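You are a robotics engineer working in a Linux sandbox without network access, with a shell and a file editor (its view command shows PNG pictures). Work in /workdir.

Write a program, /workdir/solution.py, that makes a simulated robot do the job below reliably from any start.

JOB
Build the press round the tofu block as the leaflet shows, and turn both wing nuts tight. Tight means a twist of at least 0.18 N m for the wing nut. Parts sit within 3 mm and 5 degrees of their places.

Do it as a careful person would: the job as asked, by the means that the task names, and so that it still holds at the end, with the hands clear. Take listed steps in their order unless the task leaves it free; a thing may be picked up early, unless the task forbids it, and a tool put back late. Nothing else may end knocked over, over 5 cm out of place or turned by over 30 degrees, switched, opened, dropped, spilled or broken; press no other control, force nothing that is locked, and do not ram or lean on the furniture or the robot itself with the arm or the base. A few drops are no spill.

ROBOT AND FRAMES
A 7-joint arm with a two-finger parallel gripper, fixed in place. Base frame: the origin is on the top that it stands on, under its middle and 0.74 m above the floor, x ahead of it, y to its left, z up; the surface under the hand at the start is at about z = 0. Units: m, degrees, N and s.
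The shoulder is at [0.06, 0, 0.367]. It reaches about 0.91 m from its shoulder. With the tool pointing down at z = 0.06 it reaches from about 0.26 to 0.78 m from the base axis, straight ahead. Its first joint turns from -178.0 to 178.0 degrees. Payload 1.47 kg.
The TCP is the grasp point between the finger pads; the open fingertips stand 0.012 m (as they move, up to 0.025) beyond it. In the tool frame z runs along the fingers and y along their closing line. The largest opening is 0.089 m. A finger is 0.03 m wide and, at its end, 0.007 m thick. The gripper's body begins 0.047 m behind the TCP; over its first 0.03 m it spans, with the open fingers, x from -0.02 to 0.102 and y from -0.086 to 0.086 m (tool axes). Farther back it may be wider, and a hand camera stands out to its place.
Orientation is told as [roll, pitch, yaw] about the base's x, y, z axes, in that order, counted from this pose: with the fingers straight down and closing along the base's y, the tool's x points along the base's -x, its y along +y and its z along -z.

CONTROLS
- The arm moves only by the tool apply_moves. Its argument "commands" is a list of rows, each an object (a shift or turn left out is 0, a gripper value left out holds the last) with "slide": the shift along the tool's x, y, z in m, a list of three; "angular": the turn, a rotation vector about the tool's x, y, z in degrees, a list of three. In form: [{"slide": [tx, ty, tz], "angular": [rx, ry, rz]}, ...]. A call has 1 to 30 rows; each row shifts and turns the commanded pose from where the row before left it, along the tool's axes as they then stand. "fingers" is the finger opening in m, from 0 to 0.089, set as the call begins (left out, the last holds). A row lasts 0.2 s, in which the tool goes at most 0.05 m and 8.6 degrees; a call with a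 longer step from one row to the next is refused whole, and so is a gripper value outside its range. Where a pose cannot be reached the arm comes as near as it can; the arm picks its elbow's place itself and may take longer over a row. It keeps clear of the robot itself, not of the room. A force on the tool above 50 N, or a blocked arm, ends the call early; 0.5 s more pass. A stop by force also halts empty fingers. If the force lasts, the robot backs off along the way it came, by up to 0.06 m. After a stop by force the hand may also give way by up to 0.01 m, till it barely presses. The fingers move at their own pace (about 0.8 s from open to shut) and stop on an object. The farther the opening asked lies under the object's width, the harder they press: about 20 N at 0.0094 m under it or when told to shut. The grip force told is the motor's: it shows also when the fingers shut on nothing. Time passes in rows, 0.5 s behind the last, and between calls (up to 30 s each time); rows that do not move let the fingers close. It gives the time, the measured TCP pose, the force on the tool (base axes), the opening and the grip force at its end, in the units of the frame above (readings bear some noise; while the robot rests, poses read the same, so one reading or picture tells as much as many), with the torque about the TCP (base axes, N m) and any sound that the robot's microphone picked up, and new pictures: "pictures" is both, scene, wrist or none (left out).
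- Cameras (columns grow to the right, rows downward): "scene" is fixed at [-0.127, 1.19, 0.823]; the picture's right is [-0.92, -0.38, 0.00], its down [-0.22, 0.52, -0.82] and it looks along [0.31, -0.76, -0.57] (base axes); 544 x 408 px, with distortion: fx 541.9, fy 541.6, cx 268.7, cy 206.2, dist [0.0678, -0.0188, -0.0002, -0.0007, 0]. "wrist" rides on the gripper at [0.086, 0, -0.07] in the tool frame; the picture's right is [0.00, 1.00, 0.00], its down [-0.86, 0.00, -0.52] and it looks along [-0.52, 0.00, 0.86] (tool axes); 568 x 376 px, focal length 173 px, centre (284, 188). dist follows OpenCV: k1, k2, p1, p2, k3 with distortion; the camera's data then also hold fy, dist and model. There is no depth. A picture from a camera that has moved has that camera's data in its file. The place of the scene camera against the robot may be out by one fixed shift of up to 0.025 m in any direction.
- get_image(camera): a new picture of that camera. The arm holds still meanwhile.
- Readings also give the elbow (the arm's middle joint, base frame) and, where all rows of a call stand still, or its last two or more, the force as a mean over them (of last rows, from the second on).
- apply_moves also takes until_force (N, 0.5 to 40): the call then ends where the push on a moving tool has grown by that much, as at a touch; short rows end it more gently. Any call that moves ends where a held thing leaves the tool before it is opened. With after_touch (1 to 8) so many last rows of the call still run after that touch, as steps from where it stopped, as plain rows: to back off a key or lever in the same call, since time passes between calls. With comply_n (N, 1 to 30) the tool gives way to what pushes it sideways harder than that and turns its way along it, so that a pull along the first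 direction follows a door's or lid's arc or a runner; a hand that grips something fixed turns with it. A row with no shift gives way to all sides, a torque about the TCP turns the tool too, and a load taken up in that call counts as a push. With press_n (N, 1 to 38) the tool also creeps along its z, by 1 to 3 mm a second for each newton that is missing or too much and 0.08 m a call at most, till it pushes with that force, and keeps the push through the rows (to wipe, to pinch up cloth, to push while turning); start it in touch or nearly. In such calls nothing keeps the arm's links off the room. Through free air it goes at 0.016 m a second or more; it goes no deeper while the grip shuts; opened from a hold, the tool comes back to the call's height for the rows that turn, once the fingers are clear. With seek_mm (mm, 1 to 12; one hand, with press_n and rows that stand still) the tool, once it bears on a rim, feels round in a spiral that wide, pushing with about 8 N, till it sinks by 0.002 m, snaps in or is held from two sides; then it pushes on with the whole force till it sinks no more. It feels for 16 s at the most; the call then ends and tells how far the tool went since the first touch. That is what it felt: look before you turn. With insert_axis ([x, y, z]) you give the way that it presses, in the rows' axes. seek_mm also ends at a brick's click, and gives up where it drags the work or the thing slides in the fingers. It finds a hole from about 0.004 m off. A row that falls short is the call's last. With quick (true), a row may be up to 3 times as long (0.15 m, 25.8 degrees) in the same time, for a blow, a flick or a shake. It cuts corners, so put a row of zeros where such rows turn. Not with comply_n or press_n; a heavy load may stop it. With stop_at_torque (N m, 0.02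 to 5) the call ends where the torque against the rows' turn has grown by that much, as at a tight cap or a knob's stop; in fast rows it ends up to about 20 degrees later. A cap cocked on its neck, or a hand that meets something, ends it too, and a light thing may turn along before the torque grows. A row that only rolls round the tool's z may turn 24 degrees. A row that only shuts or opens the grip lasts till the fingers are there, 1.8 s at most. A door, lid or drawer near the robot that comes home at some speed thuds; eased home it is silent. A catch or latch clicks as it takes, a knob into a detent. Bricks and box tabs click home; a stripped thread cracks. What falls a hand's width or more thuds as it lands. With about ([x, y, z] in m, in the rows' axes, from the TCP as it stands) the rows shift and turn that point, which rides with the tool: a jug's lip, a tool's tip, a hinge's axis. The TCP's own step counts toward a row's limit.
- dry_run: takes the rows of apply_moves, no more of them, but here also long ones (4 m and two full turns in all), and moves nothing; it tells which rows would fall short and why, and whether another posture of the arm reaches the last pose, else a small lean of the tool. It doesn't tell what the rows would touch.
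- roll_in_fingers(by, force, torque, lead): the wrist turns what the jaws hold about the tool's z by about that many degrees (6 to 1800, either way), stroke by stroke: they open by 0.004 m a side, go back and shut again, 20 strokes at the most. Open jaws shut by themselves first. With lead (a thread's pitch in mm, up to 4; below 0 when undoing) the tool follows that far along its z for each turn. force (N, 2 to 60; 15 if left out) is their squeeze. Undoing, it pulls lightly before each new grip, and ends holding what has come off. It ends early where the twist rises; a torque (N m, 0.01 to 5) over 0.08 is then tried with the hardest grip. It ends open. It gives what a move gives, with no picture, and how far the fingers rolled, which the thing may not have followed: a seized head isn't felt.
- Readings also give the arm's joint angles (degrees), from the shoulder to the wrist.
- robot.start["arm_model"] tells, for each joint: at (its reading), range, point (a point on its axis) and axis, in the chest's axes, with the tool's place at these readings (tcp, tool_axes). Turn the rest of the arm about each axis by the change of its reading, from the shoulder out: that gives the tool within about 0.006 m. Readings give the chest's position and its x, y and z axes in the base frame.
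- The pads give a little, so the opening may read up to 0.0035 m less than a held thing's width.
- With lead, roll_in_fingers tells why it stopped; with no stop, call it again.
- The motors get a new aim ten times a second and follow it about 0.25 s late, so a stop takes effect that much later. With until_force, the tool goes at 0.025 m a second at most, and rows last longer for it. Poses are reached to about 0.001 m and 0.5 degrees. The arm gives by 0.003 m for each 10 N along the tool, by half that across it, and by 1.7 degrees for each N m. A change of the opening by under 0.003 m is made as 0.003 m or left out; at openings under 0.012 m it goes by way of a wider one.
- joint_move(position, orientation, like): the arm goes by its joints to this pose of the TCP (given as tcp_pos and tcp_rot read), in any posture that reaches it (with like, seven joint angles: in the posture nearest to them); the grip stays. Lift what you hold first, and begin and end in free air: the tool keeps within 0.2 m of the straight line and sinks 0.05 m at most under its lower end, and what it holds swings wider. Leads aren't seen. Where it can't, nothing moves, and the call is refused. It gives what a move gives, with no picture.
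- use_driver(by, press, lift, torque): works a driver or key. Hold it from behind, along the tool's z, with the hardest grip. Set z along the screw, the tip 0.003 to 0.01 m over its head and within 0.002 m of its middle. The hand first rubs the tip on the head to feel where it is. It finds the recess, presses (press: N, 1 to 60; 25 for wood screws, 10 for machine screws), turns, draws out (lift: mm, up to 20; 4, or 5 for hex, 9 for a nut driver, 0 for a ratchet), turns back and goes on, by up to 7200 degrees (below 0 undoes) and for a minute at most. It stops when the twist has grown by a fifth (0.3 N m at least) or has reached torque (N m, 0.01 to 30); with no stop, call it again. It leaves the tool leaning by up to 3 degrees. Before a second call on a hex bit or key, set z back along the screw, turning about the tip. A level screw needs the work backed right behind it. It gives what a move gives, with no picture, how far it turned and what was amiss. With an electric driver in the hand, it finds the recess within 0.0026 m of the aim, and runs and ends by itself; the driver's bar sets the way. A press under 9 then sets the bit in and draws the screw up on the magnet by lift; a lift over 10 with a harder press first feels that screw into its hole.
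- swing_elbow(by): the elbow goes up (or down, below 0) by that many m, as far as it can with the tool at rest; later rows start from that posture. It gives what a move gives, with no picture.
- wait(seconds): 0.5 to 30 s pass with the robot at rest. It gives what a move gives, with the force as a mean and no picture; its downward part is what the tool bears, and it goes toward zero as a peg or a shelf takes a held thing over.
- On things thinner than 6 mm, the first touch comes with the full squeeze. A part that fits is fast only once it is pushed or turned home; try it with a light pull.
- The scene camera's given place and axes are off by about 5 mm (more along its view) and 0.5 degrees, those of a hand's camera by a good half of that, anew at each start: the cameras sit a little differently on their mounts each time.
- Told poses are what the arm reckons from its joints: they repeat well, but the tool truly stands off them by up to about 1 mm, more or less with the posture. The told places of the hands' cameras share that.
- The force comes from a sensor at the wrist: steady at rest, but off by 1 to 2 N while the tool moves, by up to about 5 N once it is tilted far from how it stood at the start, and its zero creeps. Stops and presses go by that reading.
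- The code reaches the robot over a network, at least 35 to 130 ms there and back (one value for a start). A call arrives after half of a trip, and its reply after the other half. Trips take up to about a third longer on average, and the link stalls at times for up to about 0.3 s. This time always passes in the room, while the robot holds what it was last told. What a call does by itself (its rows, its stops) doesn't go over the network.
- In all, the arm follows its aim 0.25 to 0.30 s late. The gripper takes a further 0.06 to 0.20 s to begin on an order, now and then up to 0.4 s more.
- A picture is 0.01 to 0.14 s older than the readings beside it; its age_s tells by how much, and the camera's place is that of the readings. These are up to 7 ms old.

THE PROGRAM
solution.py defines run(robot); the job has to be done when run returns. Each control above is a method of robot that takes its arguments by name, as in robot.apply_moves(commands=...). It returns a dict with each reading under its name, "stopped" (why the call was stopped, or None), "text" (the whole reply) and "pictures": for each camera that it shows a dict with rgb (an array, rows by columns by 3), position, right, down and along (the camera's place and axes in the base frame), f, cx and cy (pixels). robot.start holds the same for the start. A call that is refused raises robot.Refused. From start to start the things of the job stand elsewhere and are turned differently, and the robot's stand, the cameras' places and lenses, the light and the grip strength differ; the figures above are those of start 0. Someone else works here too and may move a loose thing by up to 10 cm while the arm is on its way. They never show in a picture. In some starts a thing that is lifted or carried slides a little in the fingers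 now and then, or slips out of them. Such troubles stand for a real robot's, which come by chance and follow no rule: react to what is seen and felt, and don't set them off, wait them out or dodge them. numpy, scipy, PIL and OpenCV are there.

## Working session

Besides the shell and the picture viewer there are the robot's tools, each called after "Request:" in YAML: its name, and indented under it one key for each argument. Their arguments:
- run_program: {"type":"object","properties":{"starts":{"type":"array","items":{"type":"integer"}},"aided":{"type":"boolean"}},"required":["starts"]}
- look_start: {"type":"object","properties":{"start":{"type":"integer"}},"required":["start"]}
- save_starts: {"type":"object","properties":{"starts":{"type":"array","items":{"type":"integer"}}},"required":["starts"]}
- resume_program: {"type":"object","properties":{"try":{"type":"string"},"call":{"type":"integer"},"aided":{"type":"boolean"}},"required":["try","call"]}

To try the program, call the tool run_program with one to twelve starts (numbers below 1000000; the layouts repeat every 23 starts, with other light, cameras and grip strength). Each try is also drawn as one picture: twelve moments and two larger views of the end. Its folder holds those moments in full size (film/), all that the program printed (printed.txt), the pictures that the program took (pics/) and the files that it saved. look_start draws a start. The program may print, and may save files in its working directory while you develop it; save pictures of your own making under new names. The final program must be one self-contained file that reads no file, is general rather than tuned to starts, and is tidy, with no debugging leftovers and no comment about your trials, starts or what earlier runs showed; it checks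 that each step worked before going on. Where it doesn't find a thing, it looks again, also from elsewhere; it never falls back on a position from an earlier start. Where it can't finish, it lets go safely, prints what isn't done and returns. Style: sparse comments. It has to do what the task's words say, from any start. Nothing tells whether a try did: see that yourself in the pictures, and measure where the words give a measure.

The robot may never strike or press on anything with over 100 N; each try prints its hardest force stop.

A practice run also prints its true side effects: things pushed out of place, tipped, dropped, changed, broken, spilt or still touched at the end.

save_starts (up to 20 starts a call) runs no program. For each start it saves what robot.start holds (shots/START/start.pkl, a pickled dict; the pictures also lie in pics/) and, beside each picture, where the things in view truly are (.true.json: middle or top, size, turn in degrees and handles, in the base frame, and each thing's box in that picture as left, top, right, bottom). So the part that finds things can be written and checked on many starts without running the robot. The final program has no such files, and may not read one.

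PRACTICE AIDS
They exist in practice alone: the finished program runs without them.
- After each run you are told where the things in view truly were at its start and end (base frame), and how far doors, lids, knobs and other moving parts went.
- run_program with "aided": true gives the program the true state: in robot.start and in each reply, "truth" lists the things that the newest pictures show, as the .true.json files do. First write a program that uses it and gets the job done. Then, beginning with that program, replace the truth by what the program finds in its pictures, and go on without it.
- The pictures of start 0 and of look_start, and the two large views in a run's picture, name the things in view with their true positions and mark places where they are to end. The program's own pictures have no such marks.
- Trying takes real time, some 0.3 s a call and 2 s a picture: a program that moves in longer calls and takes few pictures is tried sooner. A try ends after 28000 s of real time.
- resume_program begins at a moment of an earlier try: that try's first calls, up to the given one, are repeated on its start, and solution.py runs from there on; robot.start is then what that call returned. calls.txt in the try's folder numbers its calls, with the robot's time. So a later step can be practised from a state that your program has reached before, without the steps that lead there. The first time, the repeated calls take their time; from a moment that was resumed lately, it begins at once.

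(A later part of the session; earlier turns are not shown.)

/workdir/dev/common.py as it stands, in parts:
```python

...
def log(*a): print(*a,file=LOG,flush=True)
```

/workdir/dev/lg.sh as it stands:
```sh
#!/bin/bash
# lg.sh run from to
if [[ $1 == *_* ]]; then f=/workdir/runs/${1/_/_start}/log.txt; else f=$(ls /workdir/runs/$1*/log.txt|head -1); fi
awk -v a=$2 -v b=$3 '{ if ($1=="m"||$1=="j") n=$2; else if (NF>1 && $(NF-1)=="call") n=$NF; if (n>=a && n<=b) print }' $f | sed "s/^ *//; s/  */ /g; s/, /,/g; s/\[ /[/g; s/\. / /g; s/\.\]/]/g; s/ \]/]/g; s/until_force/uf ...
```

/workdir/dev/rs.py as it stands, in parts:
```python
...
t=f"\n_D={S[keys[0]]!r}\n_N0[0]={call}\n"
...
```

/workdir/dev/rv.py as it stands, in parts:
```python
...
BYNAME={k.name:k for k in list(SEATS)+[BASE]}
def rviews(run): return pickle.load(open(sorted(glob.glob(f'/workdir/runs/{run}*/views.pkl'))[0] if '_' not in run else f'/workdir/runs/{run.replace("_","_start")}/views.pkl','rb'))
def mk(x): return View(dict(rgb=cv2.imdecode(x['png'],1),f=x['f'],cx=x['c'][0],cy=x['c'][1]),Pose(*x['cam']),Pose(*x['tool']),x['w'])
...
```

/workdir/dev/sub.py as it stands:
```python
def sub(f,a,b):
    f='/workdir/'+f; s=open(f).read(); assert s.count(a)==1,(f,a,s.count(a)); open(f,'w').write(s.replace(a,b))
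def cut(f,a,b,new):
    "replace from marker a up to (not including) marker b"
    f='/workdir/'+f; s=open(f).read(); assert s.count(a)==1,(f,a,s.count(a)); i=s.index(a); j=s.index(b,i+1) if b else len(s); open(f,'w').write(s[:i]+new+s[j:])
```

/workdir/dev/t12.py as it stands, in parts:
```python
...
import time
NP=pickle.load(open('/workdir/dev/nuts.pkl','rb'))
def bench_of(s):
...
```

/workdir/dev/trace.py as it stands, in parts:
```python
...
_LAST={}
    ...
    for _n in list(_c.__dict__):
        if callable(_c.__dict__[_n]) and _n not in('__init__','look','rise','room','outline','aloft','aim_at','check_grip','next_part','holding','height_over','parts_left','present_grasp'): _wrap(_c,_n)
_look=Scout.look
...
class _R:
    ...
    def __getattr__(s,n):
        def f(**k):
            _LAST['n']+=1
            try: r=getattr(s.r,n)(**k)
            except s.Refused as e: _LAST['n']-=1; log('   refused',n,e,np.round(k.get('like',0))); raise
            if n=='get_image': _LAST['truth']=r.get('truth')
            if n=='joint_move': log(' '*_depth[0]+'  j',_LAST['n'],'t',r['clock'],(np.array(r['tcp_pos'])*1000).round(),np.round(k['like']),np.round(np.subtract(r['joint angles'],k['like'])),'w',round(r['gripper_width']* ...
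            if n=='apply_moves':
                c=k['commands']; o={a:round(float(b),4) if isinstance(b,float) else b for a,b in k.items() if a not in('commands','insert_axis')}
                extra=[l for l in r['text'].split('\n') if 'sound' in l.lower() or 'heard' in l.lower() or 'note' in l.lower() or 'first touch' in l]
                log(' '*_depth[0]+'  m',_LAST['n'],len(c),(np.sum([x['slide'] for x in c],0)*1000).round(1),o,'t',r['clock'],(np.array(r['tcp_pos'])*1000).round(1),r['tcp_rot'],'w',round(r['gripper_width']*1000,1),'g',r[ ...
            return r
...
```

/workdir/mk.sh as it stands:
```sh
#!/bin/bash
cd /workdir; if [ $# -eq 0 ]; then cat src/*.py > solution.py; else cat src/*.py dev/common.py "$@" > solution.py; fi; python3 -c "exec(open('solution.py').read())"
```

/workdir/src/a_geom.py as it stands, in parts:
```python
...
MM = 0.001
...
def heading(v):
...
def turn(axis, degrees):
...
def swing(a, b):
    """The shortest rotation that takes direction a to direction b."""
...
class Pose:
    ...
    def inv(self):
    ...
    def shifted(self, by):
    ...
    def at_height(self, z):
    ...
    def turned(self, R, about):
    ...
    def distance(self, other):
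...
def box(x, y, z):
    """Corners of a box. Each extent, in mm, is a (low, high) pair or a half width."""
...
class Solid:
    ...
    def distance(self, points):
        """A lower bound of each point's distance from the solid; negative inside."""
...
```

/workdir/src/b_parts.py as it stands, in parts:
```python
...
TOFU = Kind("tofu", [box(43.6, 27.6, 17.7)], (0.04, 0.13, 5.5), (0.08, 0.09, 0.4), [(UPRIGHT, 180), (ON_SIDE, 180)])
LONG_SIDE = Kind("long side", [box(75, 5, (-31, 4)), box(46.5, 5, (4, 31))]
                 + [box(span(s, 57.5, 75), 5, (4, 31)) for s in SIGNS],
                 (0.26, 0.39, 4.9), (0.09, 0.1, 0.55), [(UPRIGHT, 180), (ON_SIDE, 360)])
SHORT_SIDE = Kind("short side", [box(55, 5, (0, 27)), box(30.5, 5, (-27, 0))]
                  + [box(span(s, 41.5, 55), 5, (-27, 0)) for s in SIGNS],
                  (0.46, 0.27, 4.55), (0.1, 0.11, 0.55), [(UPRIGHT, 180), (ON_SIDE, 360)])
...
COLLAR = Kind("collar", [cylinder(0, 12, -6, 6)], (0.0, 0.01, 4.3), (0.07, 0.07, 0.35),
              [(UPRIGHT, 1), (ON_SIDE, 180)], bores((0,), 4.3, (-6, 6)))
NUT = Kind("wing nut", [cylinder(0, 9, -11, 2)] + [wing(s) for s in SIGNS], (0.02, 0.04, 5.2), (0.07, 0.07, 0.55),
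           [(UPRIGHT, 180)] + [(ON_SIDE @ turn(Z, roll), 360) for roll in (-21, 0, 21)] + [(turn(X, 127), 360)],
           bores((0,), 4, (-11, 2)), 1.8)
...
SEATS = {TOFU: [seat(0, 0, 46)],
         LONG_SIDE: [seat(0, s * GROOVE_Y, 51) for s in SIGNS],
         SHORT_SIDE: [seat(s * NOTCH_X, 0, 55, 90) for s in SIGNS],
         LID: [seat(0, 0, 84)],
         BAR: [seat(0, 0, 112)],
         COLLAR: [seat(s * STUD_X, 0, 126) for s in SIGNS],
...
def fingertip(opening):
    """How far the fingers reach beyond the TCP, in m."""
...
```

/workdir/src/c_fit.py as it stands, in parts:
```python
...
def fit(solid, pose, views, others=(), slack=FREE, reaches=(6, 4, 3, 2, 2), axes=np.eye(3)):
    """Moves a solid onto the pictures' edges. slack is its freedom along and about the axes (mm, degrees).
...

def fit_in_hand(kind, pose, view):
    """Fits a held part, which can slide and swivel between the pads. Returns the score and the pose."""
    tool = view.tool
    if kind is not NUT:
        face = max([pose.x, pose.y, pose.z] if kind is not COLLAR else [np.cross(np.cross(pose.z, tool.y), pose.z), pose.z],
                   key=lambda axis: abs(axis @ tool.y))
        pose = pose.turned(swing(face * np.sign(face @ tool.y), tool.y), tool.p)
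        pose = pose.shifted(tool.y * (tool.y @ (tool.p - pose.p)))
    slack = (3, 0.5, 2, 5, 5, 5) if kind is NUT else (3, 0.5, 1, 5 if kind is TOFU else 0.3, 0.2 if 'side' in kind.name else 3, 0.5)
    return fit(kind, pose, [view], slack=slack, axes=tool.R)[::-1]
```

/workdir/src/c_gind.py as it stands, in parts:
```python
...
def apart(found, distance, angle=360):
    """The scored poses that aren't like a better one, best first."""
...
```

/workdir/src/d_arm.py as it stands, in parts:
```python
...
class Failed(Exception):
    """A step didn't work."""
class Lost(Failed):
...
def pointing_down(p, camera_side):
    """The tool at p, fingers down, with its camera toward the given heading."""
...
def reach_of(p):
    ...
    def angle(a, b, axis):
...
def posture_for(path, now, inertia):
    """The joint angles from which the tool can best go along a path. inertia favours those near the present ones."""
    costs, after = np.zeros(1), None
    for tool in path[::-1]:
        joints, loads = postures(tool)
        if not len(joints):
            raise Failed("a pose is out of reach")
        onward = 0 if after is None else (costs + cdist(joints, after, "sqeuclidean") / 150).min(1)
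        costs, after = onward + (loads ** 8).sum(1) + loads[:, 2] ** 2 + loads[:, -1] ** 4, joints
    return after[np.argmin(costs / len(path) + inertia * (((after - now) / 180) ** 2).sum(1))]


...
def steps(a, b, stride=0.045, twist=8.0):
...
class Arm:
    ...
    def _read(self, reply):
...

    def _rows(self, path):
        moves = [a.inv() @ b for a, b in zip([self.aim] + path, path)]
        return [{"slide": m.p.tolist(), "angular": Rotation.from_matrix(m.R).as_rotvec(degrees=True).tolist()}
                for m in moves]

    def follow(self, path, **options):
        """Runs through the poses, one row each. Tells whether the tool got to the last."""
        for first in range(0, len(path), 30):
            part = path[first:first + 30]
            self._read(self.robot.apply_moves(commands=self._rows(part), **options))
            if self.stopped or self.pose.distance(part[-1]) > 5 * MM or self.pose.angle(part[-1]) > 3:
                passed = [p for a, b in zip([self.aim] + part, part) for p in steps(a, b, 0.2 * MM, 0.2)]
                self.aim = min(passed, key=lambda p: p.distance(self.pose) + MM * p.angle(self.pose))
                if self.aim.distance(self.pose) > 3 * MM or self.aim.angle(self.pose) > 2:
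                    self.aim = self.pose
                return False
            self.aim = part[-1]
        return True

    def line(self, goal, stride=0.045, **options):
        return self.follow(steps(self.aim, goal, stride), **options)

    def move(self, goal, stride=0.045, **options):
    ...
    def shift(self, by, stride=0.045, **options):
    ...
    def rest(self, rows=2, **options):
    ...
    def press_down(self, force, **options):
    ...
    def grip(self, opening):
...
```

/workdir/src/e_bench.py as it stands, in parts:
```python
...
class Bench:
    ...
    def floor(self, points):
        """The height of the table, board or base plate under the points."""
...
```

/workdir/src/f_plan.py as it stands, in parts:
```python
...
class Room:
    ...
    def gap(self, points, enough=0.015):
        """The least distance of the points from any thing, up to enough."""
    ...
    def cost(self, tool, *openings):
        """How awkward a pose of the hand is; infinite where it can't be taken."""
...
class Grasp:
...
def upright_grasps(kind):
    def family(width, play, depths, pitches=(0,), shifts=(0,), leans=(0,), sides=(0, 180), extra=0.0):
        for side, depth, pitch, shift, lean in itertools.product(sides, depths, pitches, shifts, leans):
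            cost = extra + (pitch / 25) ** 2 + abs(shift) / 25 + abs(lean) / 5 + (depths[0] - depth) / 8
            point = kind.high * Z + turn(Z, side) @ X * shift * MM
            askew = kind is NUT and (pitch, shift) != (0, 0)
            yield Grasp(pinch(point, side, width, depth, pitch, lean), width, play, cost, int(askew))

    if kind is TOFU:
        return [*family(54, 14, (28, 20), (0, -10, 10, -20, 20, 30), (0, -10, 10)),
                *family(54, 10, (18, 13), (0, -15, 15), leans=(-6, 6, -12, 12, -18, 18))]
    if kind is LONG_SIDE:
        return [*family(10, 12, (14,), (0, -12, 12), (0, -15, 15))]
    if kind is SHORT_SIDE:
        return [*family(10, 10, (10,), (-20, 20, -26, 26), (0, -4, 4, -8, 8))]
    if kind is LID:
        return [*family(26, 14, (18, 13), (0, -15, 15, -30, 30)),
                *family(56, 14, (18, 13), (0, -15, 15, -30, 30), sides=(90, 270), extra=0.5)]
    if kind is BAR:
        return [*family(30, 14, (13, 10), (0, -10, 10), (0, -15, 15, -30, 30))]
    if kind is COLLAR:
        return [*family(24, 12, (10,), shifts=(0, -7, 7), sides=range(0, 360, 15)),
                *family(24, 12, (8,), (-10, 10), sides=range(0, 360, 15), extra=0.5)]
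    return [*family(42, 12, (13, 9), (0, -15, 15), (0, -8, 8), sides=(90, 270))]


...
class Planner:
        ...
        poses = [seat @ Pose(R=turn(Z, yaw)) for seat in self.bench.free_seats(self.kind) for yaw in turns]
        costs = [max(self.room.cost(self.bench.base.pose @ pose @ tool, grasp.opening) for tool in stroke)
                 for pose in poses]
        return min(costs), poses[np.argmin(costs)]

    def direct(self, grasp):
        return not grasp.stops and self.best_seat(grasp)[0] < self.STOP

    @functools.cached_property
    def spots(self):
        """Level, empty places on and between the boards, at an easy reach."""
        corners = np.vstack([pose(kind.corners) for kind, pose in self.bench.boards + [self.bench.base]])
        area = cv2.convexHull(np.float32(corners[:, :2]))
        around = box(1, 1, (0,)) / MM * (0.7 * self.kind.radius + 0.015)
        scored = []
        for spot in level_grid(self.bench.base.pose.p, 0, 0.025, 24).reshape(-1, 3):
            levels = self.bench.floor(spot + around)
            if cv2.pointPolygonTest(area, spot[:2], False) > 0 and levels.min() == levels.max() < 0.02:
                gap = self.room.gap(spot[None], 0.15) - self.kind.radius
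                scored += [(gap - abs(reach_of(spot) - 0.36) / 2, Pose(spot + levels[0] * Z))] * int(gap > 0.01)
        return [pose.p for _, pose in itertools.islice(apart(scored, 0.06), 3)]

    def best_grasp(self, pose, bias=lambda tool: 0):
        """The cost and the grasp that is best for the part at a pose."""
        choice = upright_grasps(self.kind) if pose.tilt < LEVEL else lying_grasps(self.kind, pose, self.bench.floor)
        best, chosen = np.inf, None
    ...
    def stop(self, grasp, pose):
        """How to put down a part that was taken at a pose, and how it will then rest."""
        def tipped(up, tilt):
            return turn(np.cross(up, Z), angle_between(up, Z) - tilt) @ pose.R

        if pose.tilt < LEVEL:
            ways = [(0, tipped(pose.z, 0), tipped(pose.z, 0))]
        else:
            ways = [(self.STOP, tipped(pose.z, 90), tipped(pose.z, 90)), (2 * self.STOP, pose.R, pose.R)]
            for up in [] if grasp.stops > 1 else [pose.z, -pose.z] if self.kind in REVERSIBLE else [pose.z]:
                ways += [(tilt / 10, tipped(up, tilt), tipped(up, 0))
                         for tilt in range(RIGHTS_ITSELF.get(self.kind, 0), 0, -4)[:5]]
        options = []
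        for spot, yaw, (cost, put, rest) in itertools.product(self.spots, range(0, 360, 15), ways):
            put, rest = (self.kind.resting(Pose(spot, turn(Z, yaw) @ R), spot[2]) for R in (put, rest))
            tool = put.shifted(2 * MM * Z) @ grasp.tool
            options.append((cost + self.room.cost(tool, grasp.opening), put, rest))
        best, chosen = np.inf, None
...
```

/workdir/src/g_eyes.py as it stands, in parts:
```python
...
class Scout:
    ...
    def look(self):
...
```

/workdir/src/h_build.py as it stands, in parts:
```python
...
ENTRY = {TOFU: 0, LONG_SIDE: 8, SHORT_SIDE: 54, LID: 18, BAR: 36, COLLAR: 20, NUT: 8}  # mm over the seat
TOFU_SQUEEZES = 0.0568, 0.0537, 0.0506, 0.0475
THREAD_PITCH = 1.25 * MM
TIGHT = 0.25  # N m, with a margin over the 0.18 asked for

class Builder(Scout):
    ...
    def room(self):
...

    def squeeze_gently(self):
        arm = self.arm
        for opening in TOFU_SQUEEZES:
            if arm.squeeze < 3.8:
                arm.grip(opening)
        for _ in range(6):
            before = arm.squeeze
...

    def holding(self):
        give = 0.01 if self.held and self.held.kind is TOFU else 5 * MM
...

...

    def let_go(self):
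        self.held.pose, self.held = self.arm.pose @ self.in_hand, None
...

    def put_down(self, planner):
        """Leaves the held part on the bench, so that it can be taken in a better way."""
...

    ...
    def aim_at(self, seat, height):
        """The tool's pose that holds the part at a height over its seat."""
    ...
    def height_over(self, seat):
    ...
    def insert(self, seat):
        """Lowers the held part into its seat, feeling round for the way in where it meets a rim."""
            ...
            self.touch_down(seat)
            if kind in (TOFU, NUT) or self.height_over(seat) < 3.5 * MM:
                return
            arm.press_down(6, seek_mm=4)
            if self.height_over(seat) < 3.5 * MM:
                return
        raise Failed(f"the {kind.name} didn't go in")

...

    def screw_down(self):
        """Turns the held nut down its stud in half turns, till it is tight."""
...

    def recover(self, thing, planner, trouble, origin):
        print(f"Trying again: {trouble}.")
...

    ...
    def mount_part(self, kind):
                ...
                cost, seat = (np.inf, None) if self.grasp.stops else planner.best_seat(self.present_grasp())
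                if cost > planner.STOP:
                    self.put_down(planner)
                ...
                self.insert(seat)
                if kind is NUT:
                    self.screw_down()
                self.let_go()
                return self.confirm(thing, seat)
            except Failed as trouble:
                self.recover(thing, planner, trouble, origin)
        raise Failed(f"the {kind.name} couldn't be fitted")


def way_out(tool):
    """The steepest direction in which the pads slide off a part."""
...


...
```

```bash
cd /workdir; python3 - <<'E'
import sys; sys.path.insert(0,'/workdir/dev')
from sub import *
cut('src/d_arm.py',"    def _rows(self, path):","    def line(self",'''    def _rows(self, path):
        """The rows for a path, rounded as the robot does it, and the pose at which they end."""
        rows, end = [], self.aim
        for pose in path:
            move = end.inv() @ pose
            slide, angular = move.p.round(4), Rotation.from_matrix(move.R).as_rotvec(degrees=True).round(1)
            rows.append({"slide": slide.tolist(), "angular": angular.tolist()})
            end = end @ Pose(slide, turn(angular, np.linalg.norm(angular)))
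        return rows, end

    def follow(self, path, **options):
        """Runs through the poses, one row each. Tells whether the tool got to the last."""
        for start in range(0, len(path), 30):
            rows, end = self._rows(path[start:start + 30])
            self._read(self.robot.apply_moves(commands=rows, **options))
            if self.stopped or self.pose.distance(end) > 5 * MM or self.pose.angle(end) > 3:
                self.aim = self.pose
                return False
            self.aim = end
        return True

''')
E
cat > dev/k3.py <<'E'
def exp(b,seat):
    a=b.arm; h=ENTRY[NUT]*MM; b.in_hand=Pose(b.in_hand.p*[1,0,1],b.grasp.tool.inv().R)
    for off,seek in [((0,0),0),((1,0),0),((0,2),0),((-3,0),0),((0,-2),1),((3,0),1)]:
        o=b.bench.base.pose.R@np.array([*off,0])*MM; T=b.aim_at(seat,h+4*MM).shifted(o)
        a.line(T,2*MM); a.shift(-9*MM*Z,0.7*MM,until_force=3)
        if seek: a.press_down(5,seek_mm=3)
        s=a.aim
        a.follow([s.shifted(-Z*THREAD_PITCH*k/360)@Pose(R=turn(Z,k)) for k in range(12,181,12)],press_n=3); a.aim=a.pose
        held=not a.shift(3*MM*Z,0.3*MM,until_force=2.5); b.look()
        log('OFF',off,seek,'held',held,[t for t in _LAST['truth'] if 'nut' in t['name']][0])
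        if held:
            a.shift(-0.5*MM*Z); s=a.aim
            a.follow([s.shifted(Z*THREAD_PITCH*k/360)@Pose(R=turn(Z,-k)) for k in range(12,217,12)])
            if not a.shift(4*MM*Z,0.5*MM,until_force=5): log('stuck'); a.grip(0.054); return
        a.shift(3*MM*Z)
E
python3 dev/rs.py 019 346 dev/k3.py
```

```text
[(346, 'insert')]
```

Request:
resume_program:
  try: "019_start5"
  call: 346
  aided: true

```text
start 5: the program ran to its end; ended at 655 s after 56 calls; force stops 0; side effects: tp nut0 is still touched; picture: runs/021_start5/film.png
truly, at the start (base frame, m): tofu press base middle [0.286, -0.319, 0.07], turned 178.0 degrees; tofu block middle [-0.014, -0.252, 0.028], turned -8.0 degrees; long mould side middle [0.57, -0.198, 0.041], turned -180.0 degrees; short mould side middle [0.57, -0.348, 0.037], turned -180.0 degrees; black collar middle [0.066, -0.277, 0.016], turned -152.0 degrees; long mould side middle [0.57, -0.273, 0.041], turned -180.0 degrees; short mould side middle [0.57, -0.423, 0.037], turned -180.0 degrees; black collar middle [-0.156, -0.313, 0.016], turned -9.0 degrees; press lid middle [-0.18, -0.239, 0.03], turned 26.0 degrees; press bar middle [0.019, -0.391, 0.018], turned 166.0 degrees; wing nut middle [-0.088, -0.489, 0.011], turned 179.0 degrees; wing nut middle [-0.199, -0.351, 0.009], turned 3.0 degrees; tofu press leaflet middle [0.288, -0.586, 0.133], turned -180.0 degrees; green board middle [0.59, -0.313, 0.011], turned -180.0 degrees
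truly, at the end (base frame, m): tofu press base middle [0.288, -0.317, 0.07], turned 180.0 degrees; long mould side middle [0.288, -0.281, 0.051], turned 180.0 degrees; short mould side middle [0.235, -0.316, 0.055], turned 89.0 degrees; black collar middle [0.386, -0.318, 0.126], turned 102.0 degrees; short mould side middle [0.339, -0.317, 0.055], turned 89.0 degrees; black collar middle [0.19, -0.316, 0.126], turned -53.0 degrees; press lid middle [0.287, -0.317, 0.084], turned 180.0 degrees; press bar middle [0.288, -0.317, 0.112], turned 0.0 degrees; wing nut middle [0.385, -0.317, 0.156], turned 169.0 degrees; wing nut middle [-0.199, -0.351, 0.009], turned 3.0 degrees; green board middle [0.59, -0.313, 0.011], turned -180.0 degrees; tofu press leaflet middle [0.288, -0.586, 0.133], turned -180.0 degrees; teal board middle [-0.03, -0.313, 0.005], turned -180.0 degrees
cpu 0 pics 6 clock 654.8
```

```bash
cd /workdir; dev/lg.sh 021 0 999 230 | sed 's/ w [0-9.]* g [0-9.]*//; s/size[^]]*]//'
```

```text
m 347 2 [0.5 -0.3 2.6] {} [383.9 -322.6 182.1] [0.0,0.0,-136.7] F [0.0,0.2,-0.3] T [-0.01,-0.01,0.01] 
m 348 13 [0 0 9] {uf: 3} [384.8 -322.1 175.5] [0.0,0.1,-136.6] F [2.3,0.3,-2.4] T [0.01,-0.04,0.0] stopped in row 10 F
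m 349 15 [0 0 0.6] {press_n: 3} [383.5 -323.3 174.6] [-0.1,0.2,42.9] F [-1.2,-0.6,3.6] T [0.02,0.01,0.04] 
m 350 11 [0 0 -3] {uf: 2.5} [383.5 -323.3 174.6] [-0.1,0.2,42.7] F [0.4,-0.6,0.6] T [0.02,0.0,0.01] stopped in row 3 F
OFF (0,0) 0 held True {name: wing nut,centre: [0.384,-0.323,0.149],,yaw: -48.0,tilt: 0,foot_top_z: [0.138,0.16]}
m 352 1 [0 0 0.5] {} [383.5 -323.3 174.6] [-0.1,0.2,43.1] F [-1.6,-2.0,0.4] T [0.0,0.03,-0.02] 
m 353 18 [0 0 -0.7] {} [384.2 -322 175.5] [-0.1,-0.3,-100.8] F [0.5,0.3,-0.2] T [0.03,-0.03,0.01] 
m 354 9 [0 0 -4] {uf: 5} [383.2 -322.4 179] [-0.1,-0.3,-101.0] F [0.0,0.0,-0.5] T [0.02,0.01,0.01] 
m 355 1 [0 0 -3] {} [383.5 -322.4 182] [-0.1,-0.3,-101.0] F [-0.1,-0.2,-0.6] T [0.03,-0.01,0.01] 
m 356 5 [0.5 -0.6 0.3] {} [383.4 -321.5 181.2] [0.1,0.1,-136.3] F [-0.2,-0.1,-0.4] T [0.02,-0.02,0.02] 
m 357 13 [0 0 9] {uf: 3} [384.5 -321.5 176.7] [0.4,0.2,-136.1] F [2.3,0.9,-0.6] T [0.03,-0.01,0.0] stopped in row 8 F
m 358 15 [0 0 0.6] {press_n: 3} [383.8 -322.1 175.9] [-0.2,-0.2,43.8] F [2.2,-1.4,2.5] T [-0.03,-0.03,-0.01] 
m 359 11 [0 0 -3] {uf: 2.5} [383.8 -322.1 175.9] [-0.2,-0.2,43.8] F [0.9,-0.5,0.5] T [0.0,-0.04,-0.01] stopped in row 3 F
OFF (1,0) 0 held True {name: wing nut,centre: [0.384,-0.322,0.149],,yaw: -46.0,tilt: 0,foot_top_z: [0.138,0.16]}
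m 361 1 [0 0 0.5] {} [383.8 -322.1 175.9] [-0.2,-0.2,43.8] F [0.4,-0.3,0.2] T [0.03,-0.02,-0.02] 
m 362 18 [0 0 -0.7] {} [383.7 -321.6 176.5] [0.2,0.2,-100.1] F [0.8,-0.4,0.2] T [0.07,-0.04,0.01] 
m 363 9 [0 0 -4] {uf: 5} [383.2 -322 179.7] [0.2,0.2,-100.2] F [-0.2,-0.2,-0.3] T [0.04,-0.03,0.0] 
m 364 1 [0 0 -3] {} [383.4 -321.9 182.8] [0.2,0.2,-100.2] F [-0.1,-0.1,-0.3] T [0.02,0.0,0.0] 
m 365 5 [-2.1 1.3 1.6] {} [383.5 -324.4 181.9] [-0.3,0.1,-136.9] F [-0.2,-0.2,-0.3] T [0.04,-0.02,0.01] 
m 366 13 [0 0 9] {uf: 3} [383.7 -324.5 177.2] [-0.3,0.0,-136.7] F [-0.1,-0.3,0.1] T [0.04,-0.02,0.01] stopped in row 9 F
m 367 15 [0 0 0.6] {press_n: 3} [384 -323.7 175.7] [0.2,-0.1,42.9] F [1.3,2.3,3.1] T [-0.01,0.02,0.04] 
m 368 11 [0 0 -3] {uf: 2.5} [384 -323.7 175.7] [0.2,-0.1,42.8] F [0.3,0.3,0.6] T [0.0,-0.07,-0.02] stopped in row 3 F
OFF (0,2) 0 held True {name: wing nut,centre: [0.384,-0.323,0.149],,yaw: -47.0,tilt: 0,foot_top_z: [0.138,0.16]}
m 370 1 [0 0 0.5] {} [384 -323.7 175.7] [0.2,-0.2,42.9] F [2.0,1.5,0.3] T [0.02,-0.03,-0.01] 
m 371 18 [0 0 -0.7] {} [384.2 -323.1 176.5] [-0.1,0.1,-100.6] F [2.3,1.7,-0.2] T [0.07,-0.09,0.01] 
m 372 9 [0 0 -4] {uf: 5} [383.9 -323.9 180.1] [-0.2,-0.1,-100.8] F [-0.3,-0.2,-0.2] T [0.04,-0.04,0.01] 
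m 373 1 [0 0 -3] {} [383.7 -324.3 183.1] [-0.2,-0.1,-100.8] F [-0.1,-0.1,-0.4] T [0.03,-0.01,0.0] 
m 374 5 [2.3 2.4 1.4] {} [386.4 -323.4 181.4] [-0.2,0.0,-136.4] F [-0.1,-0.2,-0.3] T [0.04,-0.01,0.0] 
m 375 13 [0 0 9] {uf: 3} [385.5 -322.4 176.3] [-0.5,-0.1,-136.3] F [-1.5,2.0,1.4] T [0.15,0.18,0.0] stopped in row 9 F
m 376 15 [0 0 0.6] {press_n: 3} [384.2 -323.9 175.6] [0.2,0.4,43.2] F [-6.0,-0.6,1.7] T [0.1,0.12,0.04] 
m 377 11 [0 0 -3] {uf: 2.5} [384.3 -323.9 175.6] [0.3,0.5,43.0] F [-3.8,1.1,1.6] T [0.01,0.02,0.0] stopped in row 2 F
OFF (-3,0) 0 held True {name: wing nut,centre: [0.385,-0.323,0.149],,yaw: -46.0,tilt: 0,foot_top_z: [0.138,0.16]}
m 379 1 [0 0 0.5] {} [384.2 -324 175.6] [0.3,0.2,43.1] F [-6.3,-0.9,1.7] T [-0.06,0.03,-0.01] 
m 380 18 [0 0 -0.7] {} [385.8 -322.3 176.2] [-0.3,-0.2,-100.2] F [-3.4,1.2,1.3] T [0.07,0.07,-0.01] 
m 381 9 [0 0 -4] {uf: 5} [387.2 -323.6 179.7] [0.0,-0.3,-100.4] F [-0.3,-0.2,-0.4] T [0.04,-0.04,0.0] 
m 382 1 [0 0 -3] {} [386.8 -322.8 182.4] [0.0,-0.3,-100.5] F [-0.3,-0.3,-0.4] T [0.05,-0.04,0.0] 
m 383 5 [2.9 -1.5 1.3] {} [386.2 -319.9 181.7] [0.1,0.1,-136.2] F [-0.1,-0.2,-0.2] T [0.04,-0.01,0.01] 
m 384 13 [0 0 9] {uf: 3} [386.9 -320.1 176.9] [0.1,0.1,-136.0] F [-0.4,0.1,0.2] T [0.0,-0.04,0.01] stopped in row 11 F
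m 385 2 [0 0 0] {press_n: 5,seek_mm: 3} [386 -317.1 174.4] [0.3,0.4,-135.3] F [-1.9,1.1,7.9] T [0.01,-0.02,0.01] the tool went since the first touch: [-0.0008,0.0032,-0.0024]
m 386 15 [0 0 0.6] {press_n: 3} [384.1 -318.7 173.8] [0.0,-0.2,44.6] F [-2.0,-2.2,4.8] T [-0.1,-0.08,0.03] 
m 387 11 [0 0 -3] {uf: 2.5} [384.1 -318.5 173.8] [-0.1,-0.1,44.4] F [0.7,-3.7,-0.3] T [0.0,-0.02,0.0] stopped in row 2 F
OFF (0,-2) 1 held True {name: wing nut,centre: [0.385,-0.318,0.149],,yaw: -45.0,tilt: 0,foot_top_z: [0.138,0.16]}
m 389 1 [0 0 0.5] {} [384.1 -318.5 173.8] [-0.1,-0.1,44.4] F [-0.5,-4.8,-0.2] T [-0.02,-0.03,0.02] 
m 390 18 [0 0 -0.7] {} [385.5 -315.4 174.5] [0.0,0.7,-98.7] F [1.1,2.4,1.2] T [0.1,-0.04,0.0] 
m 391 9 [0 0 -4] {uf: 5} [384.6 -317 177.9] [0.0,0.6,-99.1] F [0.0,-0.1,-0.2] T [0.02,0.0,0.0] 
m 392 1 [0 0 -3] {} [385 -316.8 180.9] [0.0,0.5,-99.1] F [-0.2,-0.2,-0.2] T [0.03,-0.02,0.0] 
m 393 5 [-4.8 -1 -0.5] {} [381.8 -320.1 181.6] [-0.2,0.2,-136.5] F [0.0,-0.2,0.0] T [0.03,0.0,0.01] 
m 394 13 [0 0 9] {uf: 3} [382.1 -320.5 175.2] [-0.2,0.2,-136.3] F [-0.4,-0.1,0.3] T [0.03,-0.04,0.0] stopped in row 13 F
m 395 2 [0 0 0] {press_n: 5,seek_mm: 3} [385.1 -317.5 169.9] [0.0,0.1,-136.1] F [0.4,-0.7,0.9] T [0.0,-0.04,-0.02] stopped in row 2: it sank and bears again,or is held from t the tool went since the first touch: [0.0
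m 396 15 [0 0 0.6] {press_n: 3} [386 -316.4 169.5] [0.0,-0.2,43.6] F [1.2,2.3,2.6] T [0.05,-0.02,0.02] 
m 397 11 [0 0 -3] {uf: 2.5} [386 -316.4 169.5] [-0.1,-0.2,43.4] F [2.2,1.9,0.8] T [0.01,0.01,-0.01] stopped in row 2 F
OFF (3,0) 1 held True {name: wing nut,centre: [0.386,-0.317,0.149],,yaw: -47.0,tilt: 0,foot_top_z: [0.138,0.16]}
m 399 1 [0 0 0.5] {} [386 -316.4 169.5] [-0.1,-0.2,43.4] F [2.0,1.8,0.6] T [0.03,-0.02,-0.01] 
m 400 18 [0 0 -0.7] {} [385.1 -317.4 170] [0.0,0.0,-100.3] F [0.1,-0.1,-0.2] T [0.01,-0.04,0.01] 
m 401 9 [0 0 -4] {uf: 5} [385 -317.5 173.5] [-0.1,0.0,-100.4] F [-0.1,0.0,-0.3] T [0.0,-0.01,0.01] 
m 402 1 [0 0 -3] {} [385 -317.5 176.6] [-0.1,0.0,-100.4] F [0.0,-0.2,-0.4] T [0.04,0.01,0.0] 
```

```bash
cd /workdir; grep -h "force on the tool changed" runs/011*/log.txt runs/00[345]*/printed.txt | grep -v "^ *m" | awk '{print length($0) ": " $0}' | sort -n | tail -3 | cut -c1-420
cat > dev/t21.py <<'E'
from rv import *
_N={'tofu':'tofu block','lid':'press lid','bar':'press bar','collar':'black collar','wing nut':'wing nut','long side':'long mould side','short side':'short mould side'}
for run in sys.argv[2:]:
    V=rviews(run)
    for i,x in enumerate(V):
        h=[b for b in x['before'] or [] if b[3]]
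        if not h or sys.argv[1] not in h[0][0]: continue
        k=BYNAME[h[0][0]]; v=mk(x); P=v.tool@Pose(*x['in_hand'])
        t=min([t for t in x['truth'] if t['name']==_N[k.name]],key=lambda t:np.linalg.norm(P.p-t['centre']))
        out=[]
        for d in 0,3,6,9:
            s,Q=fit_in_hand(k,P.shifted(-d*MM*Z),v); out.append(f"{s:.2f} dz {(Q.p[2]-t['centre'][2])*1000:5.1f}")
        print(run,i,k.name,'prior dz %.1f'%((P.p[2]-t['centre'][2])*1000),'tilt',t['tilt'],' | '.join(out))
E
cd dev; python3 t21.py side 015 016_9 016_5
```

```text
149: stopped in row 10: the force on the tool changed by as much as was asked; the commanded pose now lies on the row's line, as far along as the tool got
156: STOPPED stopped in row 9: the force on the tool changed by as much as was asked; the commanded pose now lies on the row's line, as far along as the tool got
266: touch t 36.5 [254.5 206.5 170.9] rpy [180.   -0.1 136.5] w 0.0417 g 27.4 F [ 0.4 -2.  -1.4] T [-0.01  0.13 -0.01] stopped in row 10: the force on the tool changed by as much as was asked; the commanded pose now lies on the row's line, as far along as the tool got []
015 23 long side prior dz -0.1 tilt 0 0.82 dz  -0.4 | 0.80 dz  -0.8 | 0.59 dz  -3.8 | 0.41 dz  -7.0
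015 24 long side prior dz -0.1 tilt 0 0.73 dz  -0.2 | 0.72 dz  -0.7 | 0.52 dz  -6.7 | 0.52 dz  -7.2
015 25 long side prior dz -0.1 tilt 0 0.83 dz  -0.1 | 0.80 dz  -0.5 | 0.58 dz  -3.5 | 0.44 dz  -7.4
015 29 long side prior dz 0.4 tilt 0 0.78 dz  -0.3 | 0.77 dz  -0.9 | 0.63 dz  -3.6 | 0.49 dz  -7.2
015 30 long side prior dz -0.1 tilt 0 0.82 dz   0.1 | 0.80 dz  -0.3 | 0.54 dz  -4.2 | 0.52 dz  -7.1
015 31 long side prior dz -0.7 tilt 0 0.83 dz  -0.7 | 0.81 dz  -1.2 | 0.60 dz  -4.7 | 0.44 dz  -8.1
015 35 short side prior dz -0.4 tilt 1 0.91 dz  -1.2 | 0.89 dz  -1.7 | 0.66 dz  -5.6 | 0.46 dz  -8.5
015 36 short side prior dz 6.0 tilt 4 0.61 dz   4.4 | 0.75 dz   1.9 | 0.70 dz  -1.0 | 0.69 dz  -3.8
015 37 short side prior dz 4.8 tilt 4 0.56 dz   3.6 | 0.66 dz   2.3 | 0.70 dz  -1.2 | 0.69 dz  -4.0
015 38 short side prior dz 3.7 tilt 2 0.83 dz   1.6 | 0.90 dz   0.6 | 0.85 dz  -0.3 | 0.78 dz  -5.0
015 41 short side prior dz 0.1 tilt 0 0.86 dz  -0.8 | 0.85 dz  -1.3 | 0.65 dz  -5.1 | 0.89 dz  -8.6
016_9 28 long side prior dz -0.1 tilt 0 0.79 dz   0.2 | 0.78 dz  -1.2 | 0.65 dz  -3.0 | 0.45 dz  -7.1
016_9 29 long side prior dz 0.8 tilt 0 0.74 dz  -0.3 | 0.75 dz  -0.8 | 0.65 dz  -3.9 | 0.62 dz  -7.2
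016_9 30 long side prior dz -0.8 tilt 0 0.82 dz  -0.8 | 0.80 dz  -1.3 | 0.55 dz  -4.2 | 0.42 dz  -7.4
016_9 34 long side prior dz 0.3 tilt 0 0.79 dz   0.1 | 0.78 dz  -0.6 | 0.58 dz  -4.2 | 0.46 dz  -6.6
016_9 35 long side prior dz -0.4 tilt 0 0.79 dz  -0.8 | 0.78 dz  -1.6 | 0.61 dz  -5.3 | 0.51 dz  -8.0
016_9 36 long side prior dz 6.6 tilt 0 0.64 dz   5.6 | 0.80 dz   0.1 | 0.81 dz  -0.3 | 0.81 dz  -0.9
016_5 23 long side prior dz -0.5 tilt 0 0.75 dz  -0.6 | 0.75 dz  -1.3 | 0.56 dz  -7.0 | 0.46 dz  -8.2
016_5 24 long side prior dz -0.4 tilt 0 0.75 dz  -0.9 | 0.75 dz  -1.6 | 0.53 dz  -6.8 | 0.51 dz  -7.4
016_5 25 long side prior dz -1.0 tilt 0 0.76 dz  -0.5 | 0.73 dz  -1.3 | 0.48 dz  -7.1 | 0.43 dz  -8.0
016_5 29 long side prior dz 0.0 tilt 0 0.66 dz   0.7 | 0.63 dz  -0.6 | 0.61 dz  -6.6 | 0.52 dz  -8.1
016_5 30 long side prior dz 0.1 tilt 0 0.71 dz  -0.5 | 0.72 dz  -1.5 | 0.58 dz  -7.0 | 0.57 dz  -7.8
016_5 31 long side prior dz -0.4 tilt 0 0.78 dz  -0.3 | 0.75 dz  -1.7 | 0.53 dz  -5.9 | 0.53 dz  -9.0
016_5 35 short side prior dz 0.1 tilt 0 0.84 dz  -0.2 | 0.64 dz  -0.8 | 0.72 dz  -6.7 | 0.79 dz  -9.1
016_5 36 short side prior dz -0.5 tilt 0 0.81 dz  -1.8 | 0.81 dz  -2.3 | 0.72 dz  -6.4 | 0.63 dz  -9.2
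016_5 37 short side prior dz -1.8 tilt 0 0.78 dz  -1.8 | 0.72 dz  -3.8 | 0.61 dz  -7.3 | 0.61 dz -10.2
016_5 41 short side prior dz 0.1 tilt 1 0.59 dz  -0.3 | 0.53 dz  -3.3 | 0.75 dz  -6.6 | 0.81 dz  -9.0
016_5 42 short side prior dz -0.5 tilt 1 0.82 dz  -1.6 | 0.81 dz  -2.1 | 0.60 dz  -6.1 | 0.59 dz  -9.2
016_5 43 short side prior dz -1.8 tilt 0 0.73 dz  -1.9 | 0.68 dz  -3.1 | 0.54 dz  -7.3 | 0.47 dz -10.1
```

```bash
cd /workdir; python3 - <<'E'
import sys; sys.path.insert(0,'/workdir/dev')
from sub import *
cut('src/d_arm.py',"    def follow(self, path","    def line(self",'''    def follow(self, path, **options):
        """Runs through the poses, one row each. Tells whether the tool got to the last."""
        for part in (path[i:i + 30] for i in range(0, len(path), 30)):
            rows, end = self._rows(part)
            self._read(self.robot.apply_moves(commands=rows, **options))
            if self.stopped or self.pose.distance(end) > 5 * MM or self.pose.angle(end) > 3:
                passed = [self.pose]
                if "row's line" in str(self.stopped):
                    passed = [p for a, b in zip([self.aim] + part, part) for p in steps(a, b, 0.2 * MM, 0.2)]
                self.aim = min(passed, key=lambda p: p.distance(self.pose) + MM * p.angle(self.pose))
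                return False
            self.aim = end
        return True

''')
E
cat > dev/k4.py <<'E'
def _run(robot):
    b=Builder(robot); _B[0]=b; a=b.arm
    for k in range(3):
        a.press_down(6,seek_mm=4); b.look(); log([t for t in _LAST['truth'] if 'short' in t['name'] and t['centre'][2]>0.05])
        if a.stopped: break
    a.grip(0.02); a.shift(0.03*Z)
E
./mk.sh dev/trace.py dev/k4.py
```

```text
(no output)
```

Request:
resume_program:
  try: "015_start9"
  call: 158
  aided: true

```text
start 9: the program ran to its end; ended at 259 s after 4 calls; force stops 0; side effects: none; picture: runs/022_start9/film.png
truly, at the start (base frame, m): tofu press base middle [0.283, 0.301, 0.07], turned -106.0 degrees; tofu block middle [0.227, 0.089, 0.028], turned 175.0 degrees; long mould side middle [0.199, 0.601, 0.041], turned -90.0 degrees; short mould side middle [0.349, 0.601, 0.037], turned -90.0 degrees; black collar middle [0.367, 0.104, 0.016], turned 176.0 degrees; long mould side middle [0.274, 0.601, 0.041], turned -90.0 degrees; short mould side middle [0.424, 0.601, 0.037], turned -90.0 degrees; black collar middle [0.268, -0.064, 0.016], turned 9.0 degrees; press lid middle [0.21, -0.121, 0.03], turned -87.0 degrees; press bar middle [0.435, -0.058, 0.018], turned 132.0 degrees; wing nut middle [0.314, -0.087, 0.021], turned -87.0 degrees; wing nut middle [0.411, -0.201, 0.019], turned 103.0 degrees; tofu press leaflet middle [0.595, 0.31, 0.133], turned -92.0 degrees
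truly, at the end (base frame, m): tofu press base middle [0.283, 0.301, 0.07], turned -106.0 degrees; tofu block middle [0.283, 0.302, 0.046], turned 74.0 degrees; long mould side middle [0.249, 0.311, 0.051], turned -106.0 degrees; short mould side middle [0.298, 0.351, 0.055], turned 164.0 degrees; black collar middle [0.367, 0.104, 0.016], turned 176.0 degrees; long mould side middle [0.318, 0.291, 0.051], turned -106.0 degrees; short mould side middle [0.424, 0.601, 0.037], turned -90.0 degrees; press bar middle [0.435, -0.058, 0.018], turned 132.0 degrees; wing nut middle [0.411, -0.198, 0.019], turned 103.0 degrees; green board middle [0.314, 0.621, 0.011], turned -90.0 degrees; tofu press leaflet middle [0.595, 0.31, 0.133], turned -92.0 degrees; teal board middle [0.302, -0.047, 0.005], turned -87.0 degrees
cpu 0 pics 1 clock 258.8
```

```bash
cd /workdir; dev/lg.sh 022 0 999 280
```

```text
m 1 2 [0 0 0] {press_n: 6,seek_mm: 4} [295.8 352 102] [0.6,18.7,164.4] w 10.1 g 27.6 F [-0.8,-1.7,1.3] T [0.11,-0.05,0.01] stopped in row 2: it sank and bears again,or is held from t the tool went since the first touch: [0.0015,0.0002,-0.0006]
[{name: short mould side,centre: [0.298,0.351,0.055],size: [0.11,0.01,0.054],yaw: 164.0,tilt: 1,foot_top_z: [0.028,0.082]}]
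m 3 1 [0 0 0] {fingers: 0.02} [296 353.2 101.8] [0.6,18.7,164.4] w 19.9 g 0.1 F [0.3,-1.0,-0.4] T [0.14,0.0,0.01] 
m 4 1 [9.6 0.3 -28.4] {} [296 352 131.7] [0.6,18.7,164.4] w 19.9 g 0.1 F [0.3,-1.4,-0.3] T [0.2,0.01,0.03] 
```

```bash
cd /workdir; python3 - <<'E'
import sys; sys.path.insert(0,'/workdir/dev')
from sub import *
f='src/h_build.py'
cut(f,"    def screw_down(self):","    def recover(",'''    def start_thread(self, stud):
        """Gives the held nut a quarter turn, and pulls on it to feel that the thread has taken."""
        arm = self.arm
        arm.follow(helix(arm.aim, stud, 90, 10), press_n=3)
        arm.aim = arm.pose
        if arm.shift(3 * MM * Z, 0.3 * MM, until_force=2.5) or not self.holding():
            raise Failed("the wing nut didn't take the thread")

    def screw_down(self, nut):
        """Turns a started nut down its stud in half turns, by the flats of its wings, till it is tight."""
        arm = self.arm
        start = pointing_down(nut.pose.at_height(THREAD_START + WING_GRIP + fingertip(0)).p, heading(arm.pose.x) + 90)
        for _ in range(20):
            arm.follow(helix(arm.aim, start.p, -((heading(start.x) - heading(arm.aim.x) + 45) % 360 - 45), 20, 0))
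            arm.move(start)
            arm.grip(0)
            if arm.opening > 8 * MM:
                start = start.shifted(1.5 * MM * Z)
            elif not arm.follow(helix(start, start.p, 180, 4), stop_at_torque=0.08) and self.tighten():
                nut.pose = Pose(nut.pose.p, turn(Z, heading(arm.pose.x))).at_height(SEATS[NUT][0].p[2])
                return
            else:
                start = (arm.aim @ Pose(R=turn(Z, 180)))
            drag = arm.force
            arm.grip(0.054)
            start = start.shifted((drag - arm.force) * [1, 1, 0] * 0.07 * MM)
        raise Failed("the wing nut doesn't come tight")

    def tighten(self):
        arm = self.arm
        for _ in range(30):
            arm.follow([arm.aim @ Pose(R=turn(Z, 1.5))] * 3)
            if arm.torque[2] > TIGHT:
                return True
        return False

''')
sub(f,"def way_out(tool):",'''def helix(tool, axis, angle, step, pitch=THREAD_PITCH):
    """The way of a tool that turns a right-handed nut down an upright axis."""
    angles = np.linspace(0, angle, int(abs(angle) / step) + 2)[1:]
    return [tool.turned(turn(-Z, a), axis).shifted(-pitch * a / 360 * Z) for a in angles]


def way_out(tool):''')
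sub(f,"TIGHT = 0.25 ","THREAD_START, WING_GRIP = 149.7 * MM, 4.2 * MM\nTIGHT = 0.3 ")
sub(f,'''                if kind is NUT:
                    self.screw_down()
                self.let_go()
''','''                if kind is NUT:
                    self.start_thread((self.arm.pose @ self.in_hand).p)
                self.release()
                if kind is NUT:
                    self.screw_down(thing)
                    self.arm.grip(0.054)
                self.withdraw()
''')
cut(f,"    def let_go(self):","    def put_down(",'''    def release(self):
        self.held.pose, self.held = self.arm.pose @ self.in_hand, None
        self.arm.grip(self.grasp.opening)

    def withdraw(self):
        self.arm.shift(0.035 * way_out(self.arm.aim), 0.01)

    def let_go(self):
        self.release()
        self.withdraw()

''')
cut(f,"    def squeeze_gently(self):","    def holding(",'''    def squeeze_gently(self):
        for opening in TOFU_SQUEEZES:
            self.arm.rest(4, fingers=opening)
        self.arm.rest(6)

''')
sub(f,'''            if kind in (TOFU, NUT) or self.height_over(seat) < 3.5 * MM:
                return
            arm.press_down(6, seek_mm=4)
            if self.height_over(seat) < 3.5 * MM:
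                return
''','''            if kind in (TOFU, NUT) or self.height_over(seat) < HOME.get(kind, 8) * MM:
                return
            arm.press_down(6, seek_mm=4)
            if self.height_over(seat) < HOME.get(kind, 8) * MM:
                return
''')
sub(f,"TOFU_SQUEEZES =","HOME = {LONG_SIDE: 3.5, SHORT_SIDE: 13}\nTOFU_SQUEEZES =")
sub(f,"                if cost > planner.STOP:","                if cost == np.inf:")
cut('src/c_fit.py',"def fit_in_hand(",None,'''def fit_in_hand(kind, pose, view):
    """Fits a held part, which can slide down and swivel between the pads. Returns the score and the pose."""
    tool = view.tool
    if kind is not NUT:
        faces = [np.cross(np.cross(pose.z, tool.y), pose.z), pose.z] if kind is COLLAR else pose.R.T
        face = max(faces, key=lambda axis: abs(axis @ tool.y))
        pose = pose.turned(swing(face * np.sign(face @ tool.y), tool.y), tool.p)
        pose = pose.shifted(tool.y * (tool.y @ (tool.p - pose.p)))
    slack = {TOFU: (3, 0.5, 0.5, 2, 2, 0.5), LONG_SIDE: (1, 0.5, 1, 0.2, 0.2, 0.5), NUT: (3, 0.5, 2, 0.5, 3, 0.5),
             SHORT_SIDE: (0.5, 0.5, 1, 0.2, 0.2, 0.5)}.get(kind, (3, 0.5, 1, 0.3, 1, 0.5))
    up = way_out(tool)
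    fits = [fit(kind, pose.shifted(-slid * MM * up), [view], slack=slack, axes=np.stack([np.cross(tool.y, up), tool.y, up], 1))
            for slid in ((0,) if kind is SHORT_SIDE else (0, 5, 10))]
    best = max(fits, key=lambda result: result[1])
    return (best if best[1] > fits[0][1] + 0.08 else fits[0])[::-1]
''')
sub('src/f_plan.py',"family(42, 12, (13, 9)","family(42, 12, (18, 13, 9)")
sub('src/d_arm.py',"    return after[np.argmin(costs / len(path) + inertia * (((after - now) / 180) ** 2).sum(1))]",
"""    change = inertia * (((after - now) / 180) ** 2).sum(1) + 0.5 * (after[:, 5] * now[5] < 0)
    return after[np.argmin(costs / len(path) + change)]""")
sub('src/f_plan.py',"""        around = box(1, 1, (0,)) / MM * (0.7 * self.kind.radius + 0.015)
        scored = []""","""        scored = []""")
sub('src/f_plan.py',"self.bench.floor(spot + around)","self.bench.floor(spot + box(33, 33, (0,)))")
sub('src/f_plan.py',"""                gap = self.room.gap(spot[None], 0.15) - self.kind.radius
                scored += [(gap - abs(reach_of(spot) - 0.36) / 2, Pose(spot + levels[0] * Z))] * int(gap > 0.01)
        return [pose.p for _, pose in itertools.islice(apart(scored, 0.06), 3)]""","""                gap = self.room.gap(spot[None], 0.15)
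                scored += [(gap - abs(reach_of(spot) - 0.36) / 2, Pose(spot + levels[0] * Z))] * int(gap > 0.035)
        return [pose.p for _, pose in itertools.islice(apart(scored, 0.06), 3 if self.kind.radius < 0.03 else 8)]

    def fits_there(self, pose):
        points = pose(self.kind.surface)
        return np.ptp(self.bench.floor(points)) == 0 and self.room.gap(points) > 0.012""")
sub('src/f_plan.py',"""            tool = put.shifted(2 * MM * Z) @ grasp.tool
            options.append((cost + self.room.cost(tool, grasp.opening), put, rest))""","""            if self.fits_there(rest):
                options.append((cost + self.room.cost(put.shifted(2 * MM * Z) @ grasp.tool, grasp.opening), put, rest))""")
cut('src/f_plan.py',"    def direct(self, grasp):","    @functools.cached_property","")
sub('dev/trace.py',"'height_over',","'height_over','release','withdraw','touch_down',")
sub('dev/trace.py',"(r['stopped'] or '')[:60],*extra)","(r['stopped'] or '')[:60],*[l[-32:] if 'first touch' in l else l for l in extra])")
E
python3 dev/rs.py 016_5 321
```

```text
[(321, 'mount_part'), (321, 'approach')]
```

Request:
resume_program:
  try: "016_start5"
  call: 321
  aided: true

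```text
start 5: the program ran to its end; ended at 1017 s after 232 calls; force stops 0; side effects: none; picture: runs/023_start5/film.png
truly, at the start (base frame, m): tofu press base middle [0.286, -0.319, 0.07], turned 178.0 degrees; tofu block middle [-0.014, -0.252, 0.028], turned -8.0 degrees; long mould side middle [0.57, -0.198, 0.041], turned -180.0 degrees; short mould side middle [0.57, -0.348, 0.037], turned -180.0 degrees; black collar middle [0.066, -0.277, 0.016], turned -152.0 degrees; long mould side middle [0.57, -0.273, 0.041], turned -180.0 degrees; short mould side middle [0.57, -0.423, 0.037], turned -180.0 degrees; black collar middle [-0.156, -0.313, 0.016], turned -9.0 degrees; press lid middle [-0.18, -0.239, 0.03], turned 26.0 degrees; press bar middle [0.019, -0.391, 0.018], turned 166.0 degrees; wing nut middle [-0.088, -0.489, 0.011], turned 179.0 degrees; wing nut middle [-0.199, -0.351, 0.009], turned 3.0 degrees; tofu press leaflet middle [0.288, -0.586, 0.133], turned -180.0 degrees; green board middle [0.59, -0.313, 0.011], turned -180.0 degrees
truly, at the end (base frame, m): tofu press base middle [0.286, -0.319, 0.07], turned 178.0 degrees; long mould side middle [0.288, -0.283, 0.051], turned 178.0 degrees; short mould side middle [0.234, -0.317, 0.055], turned 88.0 degrees; black collar middle [0.385, -0.323, 0.126], turned 100.0 degrees; long mould side middle [0.285, -0.355, 0.051], turned 178.0 degrees; short mould side middle [0.338, -0.321, 0.055], turned 88.0 degrees; black collar middle [0.189, -0.316, 0.126], turned -55.0 degrees; press lid middle [0.287, -0.319, 0.084], turned 178.0 degrees; press bar middle [0.286, -0.319, 0.112], turned -2.0 degrees; wing nut middle [0.384, -0.323, 0.143], turned 173.0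 degrees; wing nut middle [0.188, -0.315, 0.143], turned -38.0 degrees; teal board middle [-0.03, -0.313, 0.005], turned 180.0 degrees; tofu press leaflet middle [0.288, -0.586, 0.133], turned -180.0 degrees; green board middle [0.59, -0.313, 0.011], turned -180.0 degrees
The press is built and both wing nuts are tight.
cpu 9 pics 18 clock 1016.9
```

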